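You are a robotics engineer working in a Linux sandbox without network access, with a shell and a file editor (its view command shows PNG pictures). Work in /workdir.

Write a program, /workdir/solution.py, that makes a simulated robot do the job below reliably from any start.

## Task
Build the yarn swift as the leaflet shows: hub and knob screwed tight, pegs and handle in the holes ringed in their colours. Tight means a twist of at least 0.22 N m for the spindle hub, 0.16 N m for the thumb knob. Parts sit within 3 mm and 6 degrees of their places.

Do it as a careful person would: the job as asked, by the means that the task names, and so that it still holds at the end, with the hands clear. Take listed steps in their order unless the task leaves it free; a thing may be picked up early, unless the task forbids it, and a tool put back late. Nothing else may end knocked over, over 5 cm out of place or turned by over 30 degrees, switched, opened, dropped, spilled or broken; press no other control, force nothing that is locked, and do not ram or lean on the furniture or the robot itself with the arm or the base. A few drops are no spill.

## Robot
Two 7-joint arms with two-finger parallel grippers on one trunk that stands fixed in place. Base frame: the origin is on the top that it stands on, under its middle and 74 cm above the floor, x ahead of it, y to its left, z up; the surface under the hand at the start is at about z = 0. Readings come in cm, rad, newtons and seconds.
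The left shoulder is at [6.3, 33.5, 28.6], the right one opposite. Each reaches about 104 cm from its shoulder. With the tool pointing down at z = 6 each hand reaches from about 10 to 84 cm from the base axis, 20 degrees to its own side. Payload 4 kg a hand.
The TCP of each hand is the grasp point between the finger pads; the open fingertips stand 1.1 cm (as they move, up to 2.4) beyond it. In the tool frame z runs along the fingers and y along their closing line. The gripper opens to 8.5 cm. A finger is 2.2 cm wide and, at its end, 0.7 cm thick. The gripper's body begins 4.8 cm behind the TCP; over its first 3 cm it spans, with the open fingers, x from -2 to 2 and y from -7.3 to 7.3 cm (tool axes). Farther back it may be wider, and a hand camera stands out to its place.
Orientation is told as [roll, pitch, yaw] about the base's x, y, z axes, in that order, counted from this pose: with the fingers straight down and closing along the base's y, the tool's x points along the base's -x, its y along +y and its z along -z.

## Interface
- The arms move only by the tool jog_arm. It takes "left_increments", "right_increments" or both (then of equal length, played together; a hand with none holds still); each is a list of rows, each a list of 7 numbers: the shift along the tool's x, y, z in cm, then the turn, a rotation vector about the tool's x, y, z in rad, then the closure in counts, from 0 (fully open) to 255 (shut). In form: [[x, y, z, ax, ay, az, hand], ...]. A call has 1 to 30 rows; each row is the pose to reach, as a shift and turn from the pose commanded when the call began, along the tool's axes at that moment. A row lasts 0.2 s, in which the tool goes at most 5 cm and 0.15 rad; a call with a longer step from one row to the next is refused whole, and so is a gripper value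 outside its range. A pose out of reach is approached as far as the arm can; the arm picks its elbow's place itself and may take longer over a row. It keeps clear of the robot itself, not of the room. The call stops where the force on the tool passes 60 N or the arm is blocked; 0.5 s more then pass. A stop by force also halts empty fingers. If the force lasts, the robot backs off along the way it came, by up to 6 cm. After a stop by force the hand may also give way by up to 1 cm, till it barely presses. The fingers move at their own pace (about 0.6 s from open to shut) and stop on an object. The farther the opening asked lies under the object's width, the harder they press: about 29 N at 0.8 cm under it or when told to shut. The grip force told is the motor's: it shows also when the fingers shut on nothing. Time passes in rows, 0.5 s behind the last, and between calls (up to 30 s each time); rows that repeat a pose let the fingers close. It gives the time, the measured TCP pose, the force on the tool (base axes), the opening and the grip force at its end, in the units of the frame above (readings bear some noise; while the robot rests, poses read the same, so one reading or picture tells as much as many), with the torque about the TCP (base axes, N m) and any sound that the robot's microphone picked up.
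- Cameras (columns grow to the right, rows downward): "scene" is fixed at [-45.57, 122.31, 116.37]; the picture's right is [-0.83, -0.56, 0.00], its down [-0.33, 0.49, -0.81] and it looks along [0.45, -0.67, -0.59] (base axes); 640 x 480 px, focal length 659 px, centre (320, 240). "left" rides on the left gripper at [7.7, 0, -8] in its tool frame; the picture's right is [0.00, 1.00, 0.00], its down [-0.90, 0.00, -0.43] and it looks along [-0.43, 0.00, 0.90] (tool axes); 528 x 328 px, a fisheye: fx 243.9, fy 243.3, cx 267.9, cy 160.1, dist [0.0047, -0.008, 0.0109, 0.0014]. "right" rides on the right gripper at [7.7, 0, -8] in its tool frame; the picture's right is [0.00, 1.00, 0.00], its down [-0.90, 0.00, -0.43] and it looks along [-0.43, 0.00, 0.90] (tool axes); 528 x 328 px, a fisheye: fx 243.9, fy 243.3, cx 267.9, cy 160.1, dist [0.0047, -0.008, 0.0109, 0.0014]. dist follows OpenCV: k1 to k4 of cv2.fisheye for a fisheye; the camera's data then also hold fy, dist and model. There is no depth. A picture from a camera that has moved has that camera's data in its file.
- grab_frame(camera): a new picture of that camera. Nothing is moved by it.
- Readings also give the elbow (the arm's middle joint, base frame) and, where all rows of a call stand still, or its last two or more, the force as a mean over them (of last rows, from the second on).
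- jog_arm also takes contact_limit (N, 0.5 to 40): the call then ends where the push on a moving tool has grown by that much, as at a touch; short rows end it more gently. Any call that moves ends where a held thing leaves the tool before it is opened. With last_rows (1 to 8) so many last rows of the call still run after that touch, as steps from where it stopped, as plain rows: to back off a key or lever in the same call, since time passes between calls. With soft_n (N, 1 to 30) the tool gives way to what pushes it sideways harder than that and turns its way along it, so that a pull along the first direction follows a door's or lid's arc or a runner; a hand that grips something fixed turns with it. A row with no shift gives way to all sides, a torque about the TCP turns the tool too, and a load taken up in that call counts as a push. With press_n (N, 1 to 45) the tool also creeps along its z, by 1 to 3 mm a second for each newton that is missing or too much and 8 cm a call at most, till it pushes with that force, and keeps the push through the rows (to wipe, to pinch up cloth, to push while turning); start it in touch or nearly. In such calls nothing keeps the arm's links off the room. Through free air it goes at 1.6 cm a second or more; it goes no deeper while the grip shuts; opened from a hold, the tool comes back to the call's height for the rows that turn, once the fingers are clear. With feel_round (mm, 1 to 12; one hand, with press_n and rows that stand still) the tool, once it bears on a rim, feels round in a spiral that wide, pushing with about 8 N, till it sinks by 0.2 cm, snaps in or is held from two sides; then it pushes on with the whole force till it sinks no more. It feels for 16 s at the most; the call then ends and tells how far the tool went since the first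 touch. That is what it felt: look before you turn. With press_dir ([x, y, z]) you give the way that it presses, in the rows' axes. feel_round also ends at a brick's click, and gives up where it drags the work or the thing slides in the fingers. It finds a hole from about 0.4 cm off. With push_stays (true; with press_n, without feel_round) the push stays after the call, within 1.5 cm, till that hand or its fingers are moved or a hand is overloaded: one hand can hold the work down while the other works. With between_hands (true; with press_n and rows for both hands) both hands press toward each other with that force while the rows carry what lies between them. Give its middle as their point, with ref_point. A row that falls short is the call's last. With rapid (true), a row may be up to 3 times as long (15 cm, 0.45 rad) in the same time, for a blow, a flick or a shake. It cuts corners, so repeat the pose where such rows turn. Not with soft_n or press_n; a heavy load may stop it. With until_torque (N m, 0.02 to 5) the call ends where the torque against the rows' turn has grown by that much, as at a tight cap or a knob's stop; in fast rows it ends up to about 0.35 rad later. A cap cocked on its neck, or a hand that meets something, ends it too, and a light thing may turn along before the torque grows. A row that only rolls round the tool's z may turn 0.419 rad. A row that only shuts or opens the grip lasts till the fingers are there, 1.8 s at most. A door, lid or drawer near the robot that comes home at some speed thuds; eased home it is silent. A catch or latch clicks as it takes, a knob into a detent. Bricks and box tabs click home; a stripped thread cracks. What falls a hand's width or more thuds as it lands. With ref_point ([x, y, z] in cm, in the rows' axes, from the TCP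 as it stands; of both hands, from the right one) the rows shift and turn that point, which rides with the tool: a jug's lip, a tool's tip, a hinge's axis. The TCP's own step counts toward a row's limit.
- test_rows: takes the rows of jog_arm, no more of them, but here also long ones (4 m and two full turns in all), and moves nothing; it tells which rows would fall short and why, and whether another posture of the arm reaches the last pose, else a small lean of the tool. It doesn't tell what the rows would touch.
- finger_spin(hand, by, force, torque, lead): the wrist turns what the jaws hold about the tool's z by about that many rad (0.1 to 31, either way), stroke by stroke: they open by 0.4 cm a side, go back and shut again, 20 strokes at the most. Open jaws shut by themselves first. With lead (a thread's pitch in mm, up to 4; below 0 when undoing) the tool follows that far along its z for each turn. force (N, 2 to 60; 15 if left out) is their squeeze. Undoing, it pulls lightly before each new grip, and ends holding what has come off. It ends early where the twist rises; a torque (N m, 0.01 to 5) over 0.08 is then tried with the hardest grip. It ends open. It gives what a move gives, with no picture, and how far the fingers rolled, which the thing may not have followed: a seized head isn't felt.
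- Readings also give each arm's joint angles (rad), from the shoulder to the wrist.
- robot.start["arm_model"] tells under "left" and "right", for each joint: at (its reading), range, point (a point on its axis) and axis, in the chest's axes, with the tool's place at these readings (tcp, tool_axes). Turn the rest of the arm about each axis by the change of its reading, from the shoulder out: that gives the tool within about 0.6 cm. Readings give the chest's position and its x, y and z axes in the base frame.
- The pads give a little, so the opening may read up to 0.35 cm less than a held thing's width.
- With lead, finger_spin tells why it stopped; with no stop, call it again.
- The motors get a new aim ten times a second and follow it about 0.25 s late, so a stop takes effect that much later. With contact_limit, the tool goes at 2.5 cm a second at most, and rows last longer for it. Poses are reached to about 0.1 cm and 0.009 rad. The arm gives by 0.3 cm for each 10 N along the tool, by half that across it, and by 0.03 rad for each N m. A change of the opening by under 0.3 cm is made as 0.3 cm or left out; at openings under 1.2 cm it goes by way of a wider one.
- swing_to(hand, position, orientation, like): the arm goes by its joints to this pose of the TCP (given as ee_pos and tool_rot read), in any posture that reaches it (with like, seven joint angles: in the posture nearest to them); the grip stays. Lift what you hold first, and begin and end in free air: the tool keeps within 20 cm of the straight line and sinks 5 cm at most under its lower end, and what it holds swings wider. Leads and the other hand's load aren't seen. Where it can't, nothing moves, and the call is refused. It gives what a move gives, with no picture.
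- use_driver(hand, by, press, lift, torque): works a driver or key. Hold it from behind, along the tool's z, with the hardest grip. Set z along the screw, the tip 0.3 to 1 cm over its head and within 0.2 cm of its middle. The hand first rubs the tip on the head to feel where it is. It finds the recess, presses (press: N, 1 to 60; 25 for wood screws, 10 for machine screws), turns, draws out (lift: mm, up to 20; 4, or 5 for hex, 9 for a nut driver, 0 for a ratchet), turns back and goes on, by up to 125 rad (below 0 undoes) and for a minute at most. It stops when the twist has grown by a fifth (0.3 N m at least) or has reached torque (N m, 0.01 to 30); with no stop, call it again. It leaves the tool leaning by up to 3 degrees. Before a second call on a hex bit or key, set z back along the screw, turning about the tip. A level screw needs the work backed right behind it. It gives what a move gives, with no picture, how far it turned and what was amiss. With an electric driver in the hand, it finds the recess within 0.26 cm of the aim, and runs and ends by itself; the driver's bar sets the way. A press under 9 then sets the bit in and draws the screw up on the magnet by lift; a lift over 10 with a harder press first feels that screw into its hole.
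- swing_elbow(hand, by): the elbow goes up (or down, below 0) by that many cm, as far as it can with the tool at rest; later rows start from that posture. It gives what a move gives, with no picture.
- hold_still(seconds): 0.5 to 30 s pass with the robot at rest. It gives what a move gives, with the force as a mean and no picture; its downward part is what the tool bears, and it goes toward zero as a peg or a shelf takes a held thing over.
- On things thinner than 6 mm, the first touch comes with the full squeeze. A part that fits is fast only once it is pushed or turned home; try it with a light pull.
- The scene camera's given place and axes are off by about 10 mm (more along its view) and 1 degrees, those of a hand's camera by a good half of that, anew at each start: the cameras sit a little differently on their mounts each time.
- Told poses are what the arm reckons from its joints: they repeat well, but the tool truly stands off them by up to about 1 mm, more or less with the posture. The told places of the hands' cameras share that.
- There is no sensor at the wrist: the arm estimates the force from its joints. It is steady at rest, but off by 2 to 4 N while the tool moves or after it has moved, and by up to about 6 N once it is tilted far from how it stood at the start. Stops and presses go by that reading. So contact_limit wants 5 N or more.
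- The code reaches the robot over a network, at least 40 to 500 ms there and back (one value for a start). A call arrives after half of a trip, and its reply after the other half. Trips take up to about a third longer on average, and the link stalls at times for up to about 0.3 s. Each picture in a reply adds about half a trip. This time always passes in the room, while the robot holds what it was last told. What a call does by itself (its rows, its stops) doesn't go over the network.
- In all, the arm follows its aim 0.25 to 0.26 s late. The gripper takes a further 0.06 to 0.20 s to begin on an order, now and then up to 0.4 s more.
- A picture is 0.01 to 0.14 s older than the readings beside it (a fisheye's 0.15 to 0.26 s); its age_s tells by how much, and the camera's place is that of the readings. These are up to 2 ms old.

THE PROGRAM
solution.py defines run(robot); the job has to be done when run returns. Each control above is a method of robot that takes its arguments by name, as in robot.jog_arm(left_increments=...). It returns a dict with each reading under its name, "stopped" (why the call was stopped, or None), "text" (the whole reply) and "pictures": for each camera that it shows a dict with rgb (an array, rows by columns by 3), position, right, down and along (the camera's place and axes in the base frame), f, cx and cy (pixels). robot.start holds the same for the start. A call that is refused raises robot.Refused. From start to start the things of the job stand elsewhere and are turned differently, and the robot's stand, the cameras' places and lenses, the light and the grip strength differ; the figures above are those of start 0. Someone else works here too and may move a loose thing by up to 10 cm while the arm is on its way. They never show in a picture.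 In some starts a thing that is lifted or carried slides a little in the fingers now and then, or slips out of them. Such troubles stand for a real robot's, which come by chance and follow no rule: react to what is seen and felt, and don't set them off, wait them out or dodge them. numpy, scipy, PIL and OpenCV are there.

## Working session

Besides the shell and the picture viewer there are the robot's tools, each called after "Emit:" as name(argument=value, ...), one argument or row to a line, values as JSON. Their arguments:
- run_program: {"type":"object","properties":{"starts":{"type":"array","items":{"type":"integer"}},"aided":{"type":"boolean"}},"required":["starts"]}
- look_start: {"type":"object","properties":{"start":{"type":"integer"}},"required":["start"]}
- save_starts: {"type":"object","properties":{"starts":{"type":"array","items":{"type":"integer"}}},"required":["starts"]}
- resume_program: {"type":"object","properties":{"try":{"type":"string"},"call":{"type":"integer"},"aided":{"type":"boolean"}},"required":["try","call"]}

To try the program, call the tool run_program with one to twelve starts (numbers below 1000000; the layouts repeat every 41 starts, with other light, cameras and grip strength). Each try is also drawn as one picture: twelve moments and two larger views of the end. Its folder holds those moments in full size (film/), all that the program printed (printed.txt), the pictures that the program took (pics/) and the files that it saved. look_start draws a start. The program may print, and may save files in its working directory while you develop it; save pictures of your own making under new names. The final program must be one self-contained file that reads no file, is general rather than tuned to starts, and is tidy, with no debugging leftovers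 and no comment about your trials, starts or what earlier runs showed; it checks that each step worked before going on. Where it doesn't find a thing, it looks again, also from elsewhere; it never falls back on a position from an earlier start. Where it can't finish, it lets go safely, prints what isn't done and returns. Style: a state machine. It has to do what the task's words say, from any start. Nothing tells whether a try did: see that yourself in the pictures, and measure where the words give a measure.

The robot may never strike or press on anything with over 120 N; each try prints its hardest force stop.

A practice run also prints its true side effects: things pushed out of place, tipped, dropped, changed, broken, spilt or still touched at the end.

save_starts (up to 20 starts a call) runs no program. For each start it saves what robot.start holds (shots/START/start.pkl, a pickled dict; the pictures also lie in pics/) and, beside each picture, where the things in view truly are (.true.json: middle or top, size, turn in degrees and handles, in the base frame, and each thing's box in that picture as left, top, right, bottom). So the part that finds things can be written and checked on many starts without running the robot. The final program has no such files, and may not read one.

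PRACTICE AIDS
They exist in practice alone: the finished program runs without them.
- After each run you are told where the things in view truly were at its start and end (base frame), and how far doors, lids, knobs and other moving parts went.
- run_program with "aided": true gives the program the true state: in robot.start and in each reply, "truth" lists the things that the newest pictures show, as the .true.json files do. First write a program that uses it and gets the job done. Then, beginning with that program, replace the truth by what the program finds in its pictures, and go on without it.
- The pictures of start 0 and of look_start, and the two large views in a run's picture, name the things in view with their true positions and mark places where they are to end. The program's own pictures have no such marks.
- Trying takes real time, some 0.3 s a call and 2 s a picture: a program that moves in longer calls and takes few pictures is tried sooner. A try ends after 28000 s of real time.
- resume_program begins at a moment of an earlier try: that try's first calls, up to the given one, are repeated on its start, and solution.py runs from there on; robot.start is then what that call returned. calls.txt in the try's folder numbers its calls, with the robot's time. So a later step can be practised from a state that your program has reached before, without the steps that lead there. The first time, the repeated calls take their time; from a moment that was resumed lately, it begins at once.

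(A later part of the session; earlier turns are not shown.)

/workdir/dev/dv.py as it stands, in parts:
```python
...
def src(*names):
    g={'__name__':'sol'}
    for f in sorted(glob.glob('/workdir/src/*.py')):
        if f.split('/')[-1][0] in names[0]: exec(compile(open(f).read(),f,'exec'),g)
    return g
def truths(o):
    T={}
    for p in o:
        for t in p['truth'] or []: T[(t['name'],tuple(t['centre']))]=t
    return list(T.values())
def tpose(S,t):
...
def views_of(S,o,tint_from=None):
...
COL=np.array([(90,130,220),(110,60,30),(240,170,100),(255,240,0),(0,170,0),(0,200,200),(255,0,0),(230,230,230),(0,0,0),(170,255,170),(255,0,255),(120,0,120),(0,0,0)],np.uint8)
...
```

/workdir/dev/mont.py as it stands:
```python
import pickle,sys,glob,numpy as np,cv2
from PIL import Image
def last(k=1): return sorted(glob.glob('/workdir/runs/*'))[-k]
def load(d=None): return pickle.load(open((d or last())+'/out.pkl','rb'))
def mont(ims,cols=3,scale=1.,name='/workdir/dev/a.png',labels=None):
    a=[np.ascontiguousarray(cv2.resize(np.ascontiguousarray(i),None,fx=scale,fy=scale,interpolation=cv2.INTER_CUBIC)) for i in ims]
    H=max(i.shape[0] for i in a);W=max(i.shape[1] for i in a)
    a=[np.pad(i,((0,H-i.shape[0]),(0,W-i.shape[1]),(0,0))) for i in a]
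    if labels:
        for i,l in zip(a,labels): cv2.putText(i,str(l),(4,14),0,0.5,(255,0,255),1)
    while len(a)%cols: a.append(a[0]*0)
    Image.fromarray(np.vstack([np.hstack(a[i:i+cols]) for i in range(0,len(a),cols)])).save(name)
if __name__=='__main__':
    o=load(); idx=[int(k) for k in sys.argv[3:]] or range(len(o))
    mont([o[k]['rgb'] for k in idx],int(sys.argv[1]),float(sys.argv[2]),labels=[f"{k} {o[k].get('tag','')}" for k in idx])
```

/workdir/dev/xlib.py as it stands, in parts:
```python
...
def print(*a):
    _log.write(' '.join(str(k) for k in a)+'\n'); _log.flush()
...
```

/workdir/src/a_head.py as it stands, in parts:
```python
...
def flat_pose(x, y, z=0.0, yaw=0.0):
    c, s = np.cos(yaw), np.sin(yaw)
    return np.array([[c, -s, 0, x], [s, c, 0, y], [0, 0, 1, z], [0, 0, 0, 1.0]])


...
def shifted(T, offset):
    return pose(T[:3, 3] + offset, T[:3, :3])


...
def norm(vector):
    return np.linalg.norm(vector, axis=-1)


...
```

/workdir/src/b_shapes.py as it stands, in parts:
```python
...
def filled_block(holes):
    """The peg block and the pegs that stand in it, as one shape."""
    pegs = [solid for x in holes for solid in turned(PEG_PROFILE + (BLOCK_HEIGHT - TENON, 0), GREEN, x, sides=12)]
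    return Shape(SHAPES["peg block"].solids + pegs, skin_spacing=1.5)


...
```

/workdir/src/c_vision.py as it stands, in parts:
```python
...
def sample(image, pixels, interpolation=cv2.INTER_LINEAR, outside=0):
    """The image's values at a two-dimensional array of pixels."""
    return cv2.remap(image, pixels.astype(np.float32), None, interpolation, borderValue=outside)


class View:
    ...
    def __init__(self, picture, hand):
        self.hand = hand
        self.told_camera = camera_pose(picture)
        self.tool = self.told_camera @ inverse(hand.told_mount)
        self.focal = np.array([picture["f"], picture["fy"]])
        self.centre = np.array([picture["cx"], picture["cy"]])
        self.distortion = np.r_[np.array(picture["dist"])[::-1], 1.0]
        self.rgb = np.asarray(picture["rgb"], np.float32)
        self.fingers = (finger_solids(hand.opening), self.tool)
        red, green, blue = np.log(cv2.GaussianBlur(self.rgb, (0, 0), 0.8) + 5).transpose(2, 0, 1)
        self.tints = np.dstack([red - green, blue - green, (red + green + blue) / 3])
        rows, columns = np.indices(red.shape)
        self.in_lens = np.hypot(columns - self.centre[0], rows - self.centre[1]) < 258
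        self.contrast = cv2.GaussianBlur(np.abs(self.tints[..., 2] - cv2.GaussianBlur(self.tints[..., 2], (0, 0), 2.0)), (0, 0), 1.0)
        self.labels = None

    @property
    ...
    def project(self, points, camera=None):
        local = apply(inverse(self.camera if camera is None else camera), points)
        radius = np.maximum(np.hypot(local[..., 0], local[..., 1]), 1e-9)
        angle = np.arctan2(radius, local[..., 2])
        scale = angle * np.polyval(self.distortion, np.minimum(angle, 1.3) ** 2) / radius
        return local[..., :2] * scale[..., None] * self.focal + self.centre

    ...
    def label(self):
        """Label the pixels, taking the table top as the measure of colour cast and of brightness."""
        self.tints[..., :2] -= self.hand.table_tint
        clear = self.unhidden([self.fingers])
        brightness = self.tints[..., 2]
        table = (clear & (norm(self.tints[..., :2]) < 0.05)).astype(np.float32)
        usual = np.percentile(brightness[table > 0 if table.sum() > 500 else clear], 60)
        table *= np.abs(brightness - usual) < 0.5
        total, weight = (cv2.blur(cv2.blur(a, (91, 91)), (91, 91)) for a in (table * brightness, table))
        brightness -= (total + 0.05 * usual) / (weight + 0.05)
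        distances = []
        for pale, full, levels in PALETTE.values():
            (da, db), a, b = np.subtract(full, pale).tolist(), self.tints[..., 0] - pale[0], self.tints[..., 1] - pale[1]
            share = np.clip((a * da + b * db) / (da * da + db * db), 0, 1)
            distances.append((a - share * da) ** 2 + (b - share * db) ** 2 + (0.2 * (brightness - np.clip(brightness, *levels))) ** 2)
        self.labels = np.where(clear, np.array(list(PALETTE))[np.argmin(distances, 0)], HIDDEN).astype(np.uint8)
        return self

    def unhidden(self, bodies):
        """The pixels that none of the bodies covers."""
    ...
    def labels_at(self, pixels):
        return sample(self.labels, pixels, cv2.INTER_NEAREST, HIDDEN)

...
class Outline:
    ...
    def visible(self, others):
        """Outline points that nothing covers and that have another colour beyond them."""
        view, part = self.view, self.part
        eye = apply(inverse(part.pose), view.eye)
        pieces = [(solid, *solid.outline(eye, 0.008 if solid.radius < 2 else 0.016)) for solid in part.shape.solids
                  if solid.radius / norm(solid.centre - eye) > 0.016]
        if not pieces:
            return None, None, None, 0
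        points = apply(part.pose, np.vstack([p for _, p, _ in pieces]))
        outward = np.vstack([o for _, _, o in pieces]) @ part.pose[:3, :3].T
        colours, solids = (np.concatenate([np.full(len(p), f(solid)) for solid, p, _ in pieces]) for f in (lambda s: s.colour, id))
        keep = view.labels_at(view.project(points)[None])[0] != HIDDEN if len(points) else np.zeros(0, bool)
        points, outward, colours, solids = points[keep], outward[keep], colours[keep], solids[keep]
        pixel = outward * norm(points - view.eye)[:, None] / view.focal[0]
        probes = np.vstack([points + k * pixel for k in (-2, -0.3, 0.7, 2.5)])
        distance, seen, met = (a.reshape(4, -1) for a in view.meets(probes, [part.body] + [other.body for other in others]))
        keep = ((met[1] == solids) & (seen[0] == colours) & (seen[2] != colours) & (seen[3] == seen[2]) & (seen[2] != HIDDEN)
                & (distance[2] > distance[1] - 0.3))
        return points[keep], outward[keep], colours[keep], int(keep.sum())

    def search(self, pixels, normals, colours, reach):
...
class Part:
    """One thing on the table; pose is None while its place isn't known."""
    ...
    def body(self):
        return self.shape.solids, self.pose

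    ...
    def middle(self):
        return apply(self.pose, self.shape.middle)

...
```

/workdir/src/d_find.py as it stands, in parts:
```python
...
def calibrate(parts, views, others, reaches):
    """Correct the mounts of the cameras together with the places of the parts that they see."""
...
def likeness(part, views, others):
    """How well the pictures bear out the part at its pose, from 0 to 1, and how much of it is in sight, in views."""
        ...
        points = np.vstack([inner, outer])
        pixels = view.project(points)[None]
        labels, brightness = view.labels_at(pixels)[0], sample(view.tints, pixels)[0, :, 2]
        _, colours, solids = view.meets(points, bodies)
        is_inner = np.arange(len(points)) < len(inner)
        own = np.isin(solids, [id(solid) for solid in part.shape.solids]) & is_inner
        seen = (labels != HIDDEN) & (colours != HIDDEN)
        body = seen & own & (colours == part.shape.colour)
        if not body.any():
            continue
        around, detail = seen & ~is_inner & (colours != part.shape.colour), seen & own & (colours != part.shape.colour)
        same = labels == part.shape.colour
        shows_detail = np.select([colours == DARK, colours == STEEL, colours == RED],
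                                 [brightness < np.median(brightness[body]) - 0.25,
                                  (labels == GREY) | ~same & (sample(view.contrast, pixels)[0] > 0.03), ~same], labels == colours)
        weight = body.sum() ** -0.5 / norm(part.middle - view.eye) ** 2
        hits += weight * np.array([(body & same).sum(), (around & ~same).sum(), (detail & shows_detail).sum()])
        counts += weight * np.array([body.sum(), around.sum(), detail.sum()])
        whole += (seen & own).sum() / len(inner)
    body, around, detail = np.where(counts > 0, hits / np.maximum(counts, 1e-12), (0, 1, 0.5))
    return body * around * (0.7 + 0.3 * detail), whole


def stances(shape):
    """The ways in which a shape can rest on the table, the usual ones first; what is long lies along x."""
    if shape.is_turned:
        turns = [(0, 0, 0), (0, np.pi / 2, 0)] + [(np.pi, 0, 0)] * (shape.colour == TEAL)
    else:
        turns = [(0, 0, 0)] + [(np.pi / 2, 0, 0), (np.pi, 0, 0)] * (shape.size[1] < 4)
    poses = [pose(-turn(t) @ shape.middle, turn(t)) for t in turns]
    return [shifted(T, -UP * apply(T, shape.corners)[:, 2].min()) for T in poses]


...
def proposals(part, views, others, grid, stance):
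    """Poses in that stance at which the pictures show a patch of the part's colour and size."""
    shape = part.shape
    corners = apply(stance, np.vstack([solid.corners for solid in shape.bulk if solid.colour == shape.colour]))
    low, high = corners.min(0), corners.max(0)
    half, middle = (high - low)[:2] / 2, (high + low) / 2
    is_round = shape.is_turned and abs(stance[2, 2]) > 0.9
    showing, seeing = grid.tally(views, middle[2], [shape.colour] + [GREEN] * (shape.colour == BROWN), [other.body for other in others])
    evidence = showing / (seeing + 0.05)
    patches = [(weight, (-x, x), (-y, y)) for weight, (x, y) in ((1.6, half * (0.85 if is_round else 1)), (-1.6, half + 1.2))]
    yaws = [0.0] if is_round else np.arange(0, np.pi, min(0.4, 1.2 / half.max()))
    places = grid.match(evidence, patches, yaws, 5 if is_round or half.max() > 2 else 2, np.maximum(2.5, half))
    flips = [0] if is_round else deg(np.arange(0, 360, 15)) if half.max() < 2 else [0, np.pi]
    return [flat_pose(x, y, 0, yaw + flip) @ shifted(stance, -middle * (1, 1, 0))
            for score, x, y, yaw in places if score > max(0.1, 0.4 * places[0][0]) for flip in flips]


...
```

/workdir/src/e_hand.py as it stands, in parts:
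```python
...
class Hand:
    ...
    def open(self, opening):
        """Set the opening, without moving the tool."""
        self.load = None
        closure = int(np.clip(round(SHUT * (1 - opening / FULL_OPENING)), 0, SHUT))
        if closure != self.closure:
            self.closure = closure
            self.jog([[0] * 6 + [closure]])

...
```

```bash
cd /workdir; sed -i 's/ \* (shape.size\[1\] < 4)/ * int(shape.size[1] < 4)/' src/d_find.py; cd dev; python3 t3.py
```

```text
11  uppe 0.76 lowe 0.88 peg  0.74 stud 0.97 cros 0.98 spin 0.87 thum 0.90 wind 0.89 bear 0.85 bear 0.51 5.1s
      uppe 2.34/-180 lowe 0.16 peg  0.04 stud 0.15 cros 0.11 spin 0.15/1 thum 0.10 wind 0.15 bear 0.15 bear 0.22
13  uppe 0.90 lowe 0.93 peg  0.55 stud 0.98 cros 0.40 spin 0.89 thum 0.87 wind 0.90 bear 0.98 bear 0.96 5.6s
      uppe 0.05 lowe 0.29 peg  83.58/-34 stud 0.08 cros 83.49/33 spin 0.10 thum 0.05 wind 0.22 bear 0.14 bear 0.21
15  uppe 0.89 lowe 0.82 peg  0.50 stud 0.97 cros 0.38 spin 0.88 thum 0.83 wind 0.89 bear 0.99 bear 0.91 5.6s
      uppe 0.13 lowe 0.34 peg  57.00/-4 stud 0.06 cros 56.17/5 spin 0.52/7 thum 0.04 wind 0.07 bear 0.21 bear 0.39
 2  uppe 0.90 lowe 0.89 peg  0.63 stud 0.98 cros 0.96 spin 0.87 thum 0.85 wind 0.89 bear 0.98 bear 0.97 4.9s
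      uppe 0.08 lowe 0.09 peg  0.09 stud 0.11 cros 0.04 spin 0.07/-4 thum 0.11 wind 0.09 bear 0.02 bear 0.03
20  uppe 0.91 lowe 0.90 peg  0.77 stud 0.97 cros 0.99 spin 0.82 thum 0.88 wind 0.89 bear 0.98 bear 0.97 4.7s
      uppe 0.19 lowe 0.17 peg  0.21 stud 0.28 cros 0.20 spin 0.11/2 thum 0.07 wind 0.13 bear 0.30 bear 0.17
22  uppe 0.90 lowe 0.93 peg  0.46 stud 0.80 cros 0.44 spin 0.88 thum 0.88 wind 0.85 bear 1.00 bear 0.94 5.8s
      uppe 0.13 lowe 0.12 peg  50.98/-26 stud 24.53/-32 STANCE cros 25.09/57 spin 0.06 thum 0.14 wind 0.02 bear 0.17 bear 0.26
23  uppe 0.92 lowe 0.90 peg  0.64 stud 0.98 cros 0.94 spin 0.84 thum 0.85 wind 0.88 bear 0.98 bear 0.94 4.3s
      uppe 0.28 lowe 0.26 peg  0.26 stud 0.03 cros 0.14 spin 0.42/1 thum 0.25 wind 0.09 bear 0.22 bear 0.37
24  uppe 0.89 lowe 0.94 peg  0.70 stud 0.97 cros 0.99 spin 0.85 thum 0.89 wind 0.88 bear 0.99 bear 0.95 4.4s
      uppe 0.11 lowe 0.19 peg  0.14 stud 0.09 cros 0.17 spin 0.24/-8 thum 0.12 wind 0.13 bear 0.16 bear 0.24
 3  uppe 0.75 lowe 0.91 peg  0.69 stud 0.96 cros 0.98 spin 0.88 thum 0.90 wind 0.89 bear 0.96 bear 0.94 5.4s
      uppe 2.49/180 lowe 0.06 peg  0.16 stud 0.10 cros 0.08 spin 0.08 thum 0.19 wind 0.12 bear 0.13 bear 0.10
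 4  uppe 0.90 lowe 0.92 peg  0.71 stud 0.98 cros 0.94 spin 0.95 thum 0.86 wind 0.89 bear 0.97 bear 0.90 4.5s
      uppe 0.19 lowe 0.13 peg  0.25 stud 0.18 cros 0.17 spin 0.19 thum 0.10 wind 0.31 bear 0.18 bear 0.20
 7  uppe 0.87 lowe 0.90 peg  0.84 stud 0.93 cros 0.94 spin 0.88 thum 0.89 wind 0.87 bear 0.99 bear 0.96 4.5s
      uppe 0.08 lowe 0.17 peg  0.12 stud 0.04 cros 0.08 spin 0.22 thum 0.06 wind 0.19 bear 0.05 bear 0.06
 8  uppe 0.89 lowe 0.95 peg  0.80 stud 0.97 cros 1.00 spin 0.71 thum 0.89 wind 0.88 bear 0.98 bear 0.95 4.5s
      uppe 0.18 lowe 0.21 peg  0.15 stud 0.17 cros 0.18 spin 3.30/-10 STANCE thum 0.08 wind 0.09 bear 0.14 bear 0.25
```

```bash
cd /workdir/dev; python3 t3.py 13 8 | grep -E "peg b|spindle"; cat > t8.py <<'E'
from dv import *
S=src('abcd'); globals().update({k:v for k,v in S.items() if not k.startswith('__')})
ims=[]
for n in (13,15,22):
    o=load(f'/workdir/runs/017_start{n}'); T=[tpose(S,t) for t in truths(o)]
    V,H=views_of(S,o); V=V[2:]
    P=[Part(n,p) for n,p in T]
    calibrate([p for p in P if 'arm' in p.name or 'foot' in p.name],V,P,(1.5,.8,.4,.3))
    b=[p for p in P if 'block' in p.name][0]
    for holes in (BLOCK_HOLES[:4],BLOCK_HOLES[1:]):
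        b.shape=filled_block(holes); print(n,b.middle,likeness(b,V,[p for p in P if 'peg' not in p.name]))
    vs=sorted([v for v in V if v.labels_at(v.project(b.middle[None])[None])[0,0]!=HIDDEN],key=lambda v:norm(v.eye-b.middle))[:2]
    for v in vs:
        c=np.clip(v.project(b.middle).astype(int),0,(527,327))
        for im in (v.rgb.astype(np.uint8),COL[v.labels]):
            im=np.pad(im,((60,60),(60,60),(0,0))); ims.append(cv2.resize(im[c[1]:c[1]+120,c[0]:c[0]+120],None,fx=3,fy=3,interpolation=cv2.INTER_NEAREST))
mont(ims,4)
E
python3 t8.py
```

```text
   0.0     peg block 1.0 [42.46 56.78  5.25] -11.0 0.53 0.23 2.4
   0.0     peg block 1.0 [42.42 56.75  5.25] 170.0 0.53 0.24 2.3
   0.0     peg block 1.0 [35.66  0.95  5.25] -158.0 0.44 0.11 4.5
   0.0     spindle hub 1.0 [43.11 23.57  4.  ] -5.0 0.69 0.64 4.2
   0.0     spindle hub 0.0 [45.29 22.31  1.77] -30.0 0.89 0.88 3.9
   0.0     spindle hub 0.0 [45.3  22.31  1.77] -30.0 0.89 0.88 3.9
   0.0     spindle hub 0.0 [41.92 25.7   1.77] 119.0 0.63 0.41 4.3
   0.0     peg block 1.0 [43.65 -4.51  5.25] 150.0 0.8 0.98 4.3
   0.0     peg block 1.0 [43.65 -4.51  5.25] -30.0 0.72 0.81 4.5
   0.0     peg block 1.0 [18.89 17.54  5.25] 68.0 0.5 0.23 4.9
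   0.0     spindle hub 1.0 [47.58 52.68  4.  ] 12.0 0.67 0.47 2.0
   0.0     spindle hub 0.0 [47.97 54.77  1.77] 80.0 0.68 0.39 2.0
   0.0     spindle hub 0.0 [49.21 53.9   1.77] 46.0 0.61 0.42 2.0
   0.0     spindle hub 0.0 [47.29 54.92  1.77] 95.0 0.68 0.53 2.0
13 [ 26.7  -25.2    5.25] (np.float64(0.4261883799653124), np.float64(5.000000001))
13 [ 26.7  -25.2    5.25] (np.float64(0.4454263537709119), np.float64(5.000000001))
15 [ 22.9  -23.7    5.25] (np.float64(0.3543397754912404), np.float64(5.000000001))
15 [ 22.9  -23.7    5.25] (np.float64(0.35357610504463155), np.float64(5.000000001))
22 [ 32.   -17.9    5.25] (np.float64(0.5078830609461369), np.float64(5.000000001))
22 [ 32.   -17.9    5.25] (np.float64(0.5527930583835908), np.float64(4.8677419364838705))
```

View /workdir/dev/a.png

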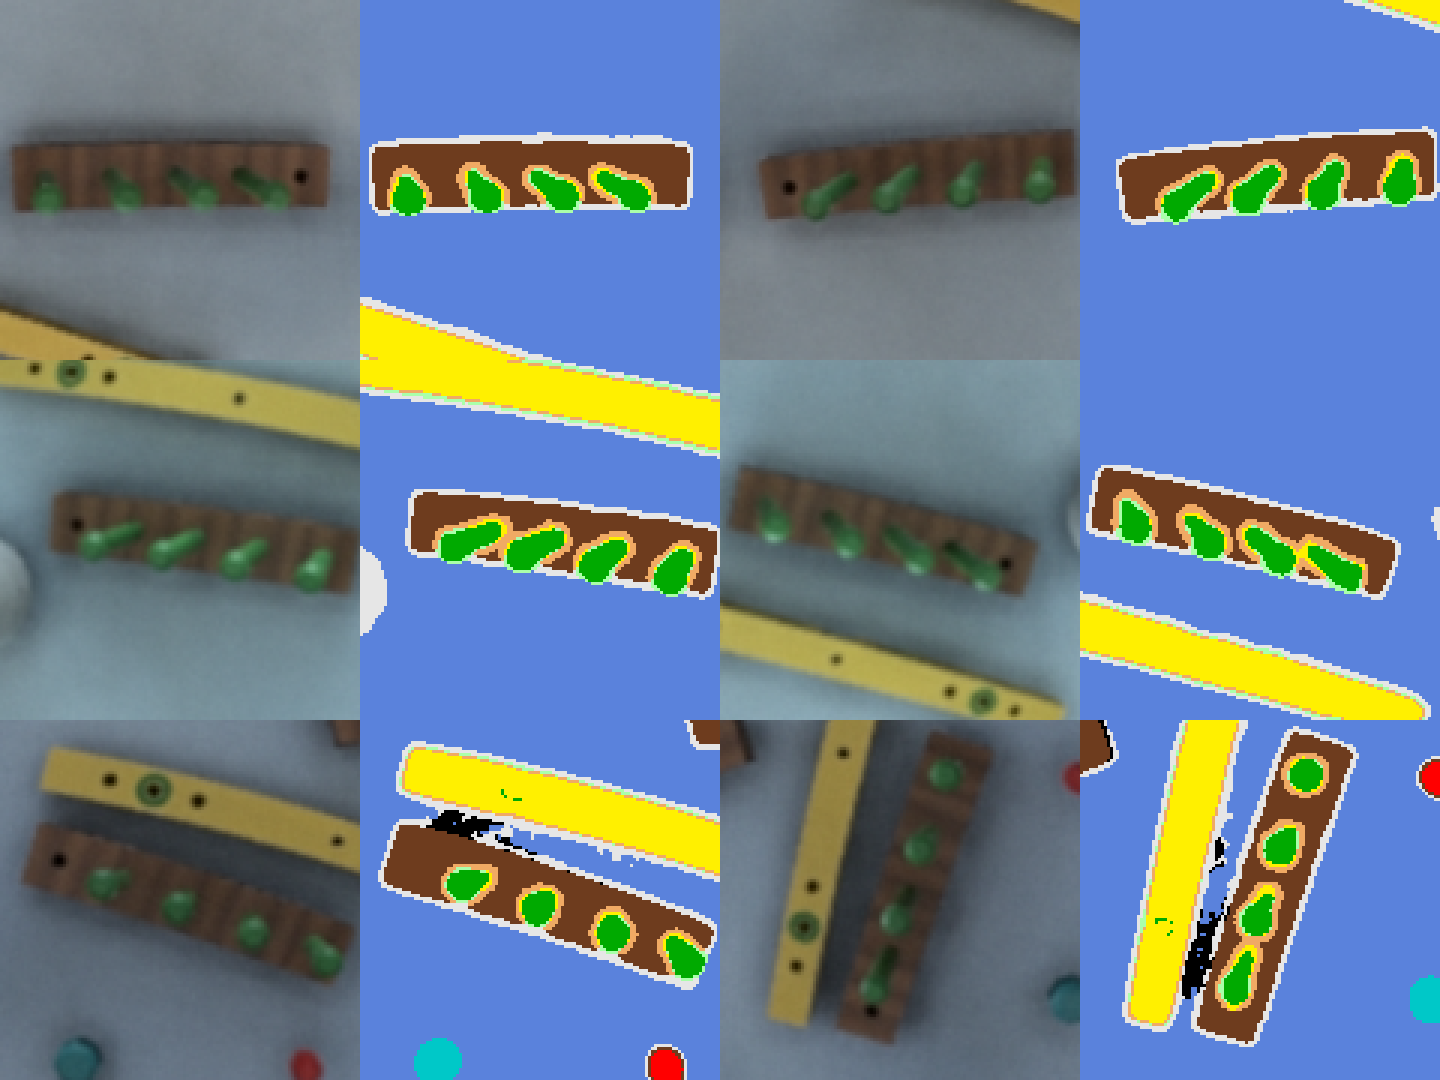

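```bash
cd /workdir; python3 - <<'E'
p='src/c_vision.py'; s=open(p).read()
s=s.replace('''        self.labels = None
''','''        self.labels, self.near_green = None, None
''')
s=s.replace('''HIDDEN).astype(np.uint8)
        return self
''','''HIDDEN).astype(np.uint8)
        self.near_green = cv2.dilate((self.labels == GREEN).astype(np.uint8), np.ones((7, 7), np.uint8))
        return self
''')
s=s.replace('''        return points[keep], outward[keep], colours[keep], int(keep.sum())
''','''        is_spot = np.isin(solids, [id(solid) for solid, _, _ in pieces if solid.is_mark and solid.colour != part.shape.colour])
        return points[keep], outward[keep], np.where(is_spot, DARK, colours)[keep], int(keep.sum())
''')
open(p,'w').write(s)
p='src/d_find.py'; s=open(p).read()
s=s.replace('''        if not body.any():
''','''        if part.shape.colour == BROWN:
            body &= sample(view.near_green, pixels, cv2.INTER_NEAREST)[0] == 0
        if not body.any():
''')
s=s.replace('''        shows_detail = np.select([colours == DARK, colours == STEEL, colours == RED],
                                 [brightness < np.median(brightness[body]) - 0.25,
                                  (labels == GREY) | ~same & (sample(view.contrast, pixels)[0] > 0.03), ~same], labels == colours)
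''','''        shows_detail = np.where(colours == STEEL, (labels == GREY) | ~same & (sample(view.contrast, pixels)[0] > 0.03),
                                (labels == colours) | (brightness < np.median(brightness[body]) - 0.25))
''')
s=s.replace('''    return [flat_pose(x, y, 0, yaw + flip) @ shifted(stance, -middle * (1, 1, 0))
            for score, x, y, yaw in places if score > max(0.1, 0.4 * places[0][0]) for flip in flips]''','''    slides = (0, -2) if shape is SHAPES["upper arm"] else (0,)
    return [flat_pose(x, y, 0, yaw + flip) @ shifted(stance, -middle * (1, 1, 0) - (slide, 0, 0))
            for score, x, y, yaw in places if score > max(0.1, 0.4 * places[0][0]) for flip in flips for slide in slides]''').replace("slides = (0, -2)","slides = (0, -1.5)")
open(p,'w').write(s)
E
cd dev; python3 t3.py
```

```text
11  uppe 0.95 lowe 0.92 peg  0.96 stud 0.97 cros 0.98 spin 0.87 thum 0.90 wind 0.89 bear 0.85 bear 0.51 5.0s
      uppe 0.13 lowe 0.14 peg  0.03 stud 0.15 cros 0.12 spin 0.16/2 thum 0.10 wind 0.15 bear 0.14 bear 0.22
13  uppe 0.97 lowe 0.94 peg  0.97 stud 0.98 cros 0.83 spin 0.89 thum 0.87 wind 0.90 bear 0.97 bear 0.96 5.0s
      uppe 0.06 lowe 0.27 peg  0.11 stud 0.06 cros 0.38 spin 0.09 thum 0.08 wind 0.18 bear 0.13 bear 0.20
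15  uppe 0.97 lowe 0.83 peg  0.93 stud 0.98 cros 0.91 spin 0.88 thum 0.84 wind 0.89 bear 0.99 bear 0.87 5.2s
      uppe 0.16 lowe 0.36 peg  0.11 stud 0.06 cros 0.24 spin 0.52/7 thum 0.05 wind 0.08 bear 0.20 bear 0.39
 2  uppe 0.99 lowe 0.91 peg  0.98 stud 0.99 cros 0.95 spin 0.88 thum 0.85 wind 0.89 bear 0.98 bear 0.96 5.2s
      uppe 0.13 lowe 0.09 peg  0.09 stud 0.10 cros 0.04 spin 0.07/-4 thum 0.11 wind 0.10 bear 0.02 bear 0.04
20  uppe 0.98 lowe 0.89 peg  0.98 stud 0.97 cros 0.99 spin 0.82 thum 0.88 wind 0.88 bear 0.98 bear 0.97 5.1s
      uppe 0.11 lowe 0.18 peg  0.19 stud 0.27 cros 0.20 spin 0.10/2 thum 0.07 wind 0.19 bear 0.30 bear 0.16
22  uppe 0.98 lowe 0.96 peg  0.94 stud 0.98 cros 0.99 spin 0.88 thum 0.89 wind 0.90 bear 1.00 bear 0.92 5.1s
      uppe 0.06 lowe 0.23 peg  0.05 stud 0.14 cros 0.10 spin 0.32 thum 0.08 wind 0.08 bear 0.21 bear 0.34
23  uppe 0.97 lowe 0.91 peg  0.98 stud 0.98 cros 0.94 spin 0.84 thum 0.86 wind 0.89 bear 0.98 bear 0.95 5.2s
      uppe 0.29 lowe 0.25 peg  0.26 stud 0.04 cros 0.14 spin 0.42/2 thum 0.24 wind 0.09 bear 0.21 bear 0.37
24  uppe 0.98 lowe 0.96 peg  0.97 stud 0.96 cros 0.98 spin 0.85 thum 0.89 wind 0.88 bear 0.99 bear 0.95 5.2s
      uppe 0.15 lowe 0.19 peg  0.14 stud 0.08 cros 0.17 spin 0.25/-8 thum 0.12 wind 0.13 bear 0.14 bear 0.23
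 3  uppe 0.97 lowe 0.92 peg  0.96 stud 0.96 cros 0.98 spin 0.88 thum 0.90 wind 0.90 bear 0.97 bear 0.94 5.0s
      uppe 0.11 lowe 0.07 peg  0.16 stud 0.10 cros 0.08 spin 0.08 thum 0.19 wind 0.12 bear 0.14 bear 0.10
 4  uppe 0.98 lowe 0.93 peg  0.96 stud 0.98 cros 0.93 spin 0.95 thum 0.86 wind 0.89 bear 0.98 bear 0.90 5.1s
      uppe 0.19 lowe 0.15 peg  0.25 stud 0.18 cros 0.17 spin 0.19 thum 0.10 wind 0.31 bear 0.18 bear 0.20
 7  uppe 0.97 lowe 0.91 peg  0.96 stud 0.93 cros 0.94 spin 0.88 thum 0.88 wind 0.87 bear 0.99 bear 0.96 5.0s
      uppe 0.12 lowe 0.16 peg  0.13 stud 0.05 cros 0.08 spin 0.22 thum 0.05 wind 0.19 bear 0.04 bear 0.06
 8  uppe 0.96 lowe 0.95 peg  0.97 stud 0.97 cros 1.00 spin 0.71 thum 0.89 wind 0.88 bear 0.98 bear 0.95 5.1s
      uppe 0.18 lowe 0.21 peg  0.15 stud 0.17 cros 0.18 spin 3.69/85 thum 0.08 wind 0.08 bear 0.14 bear 0.25
```

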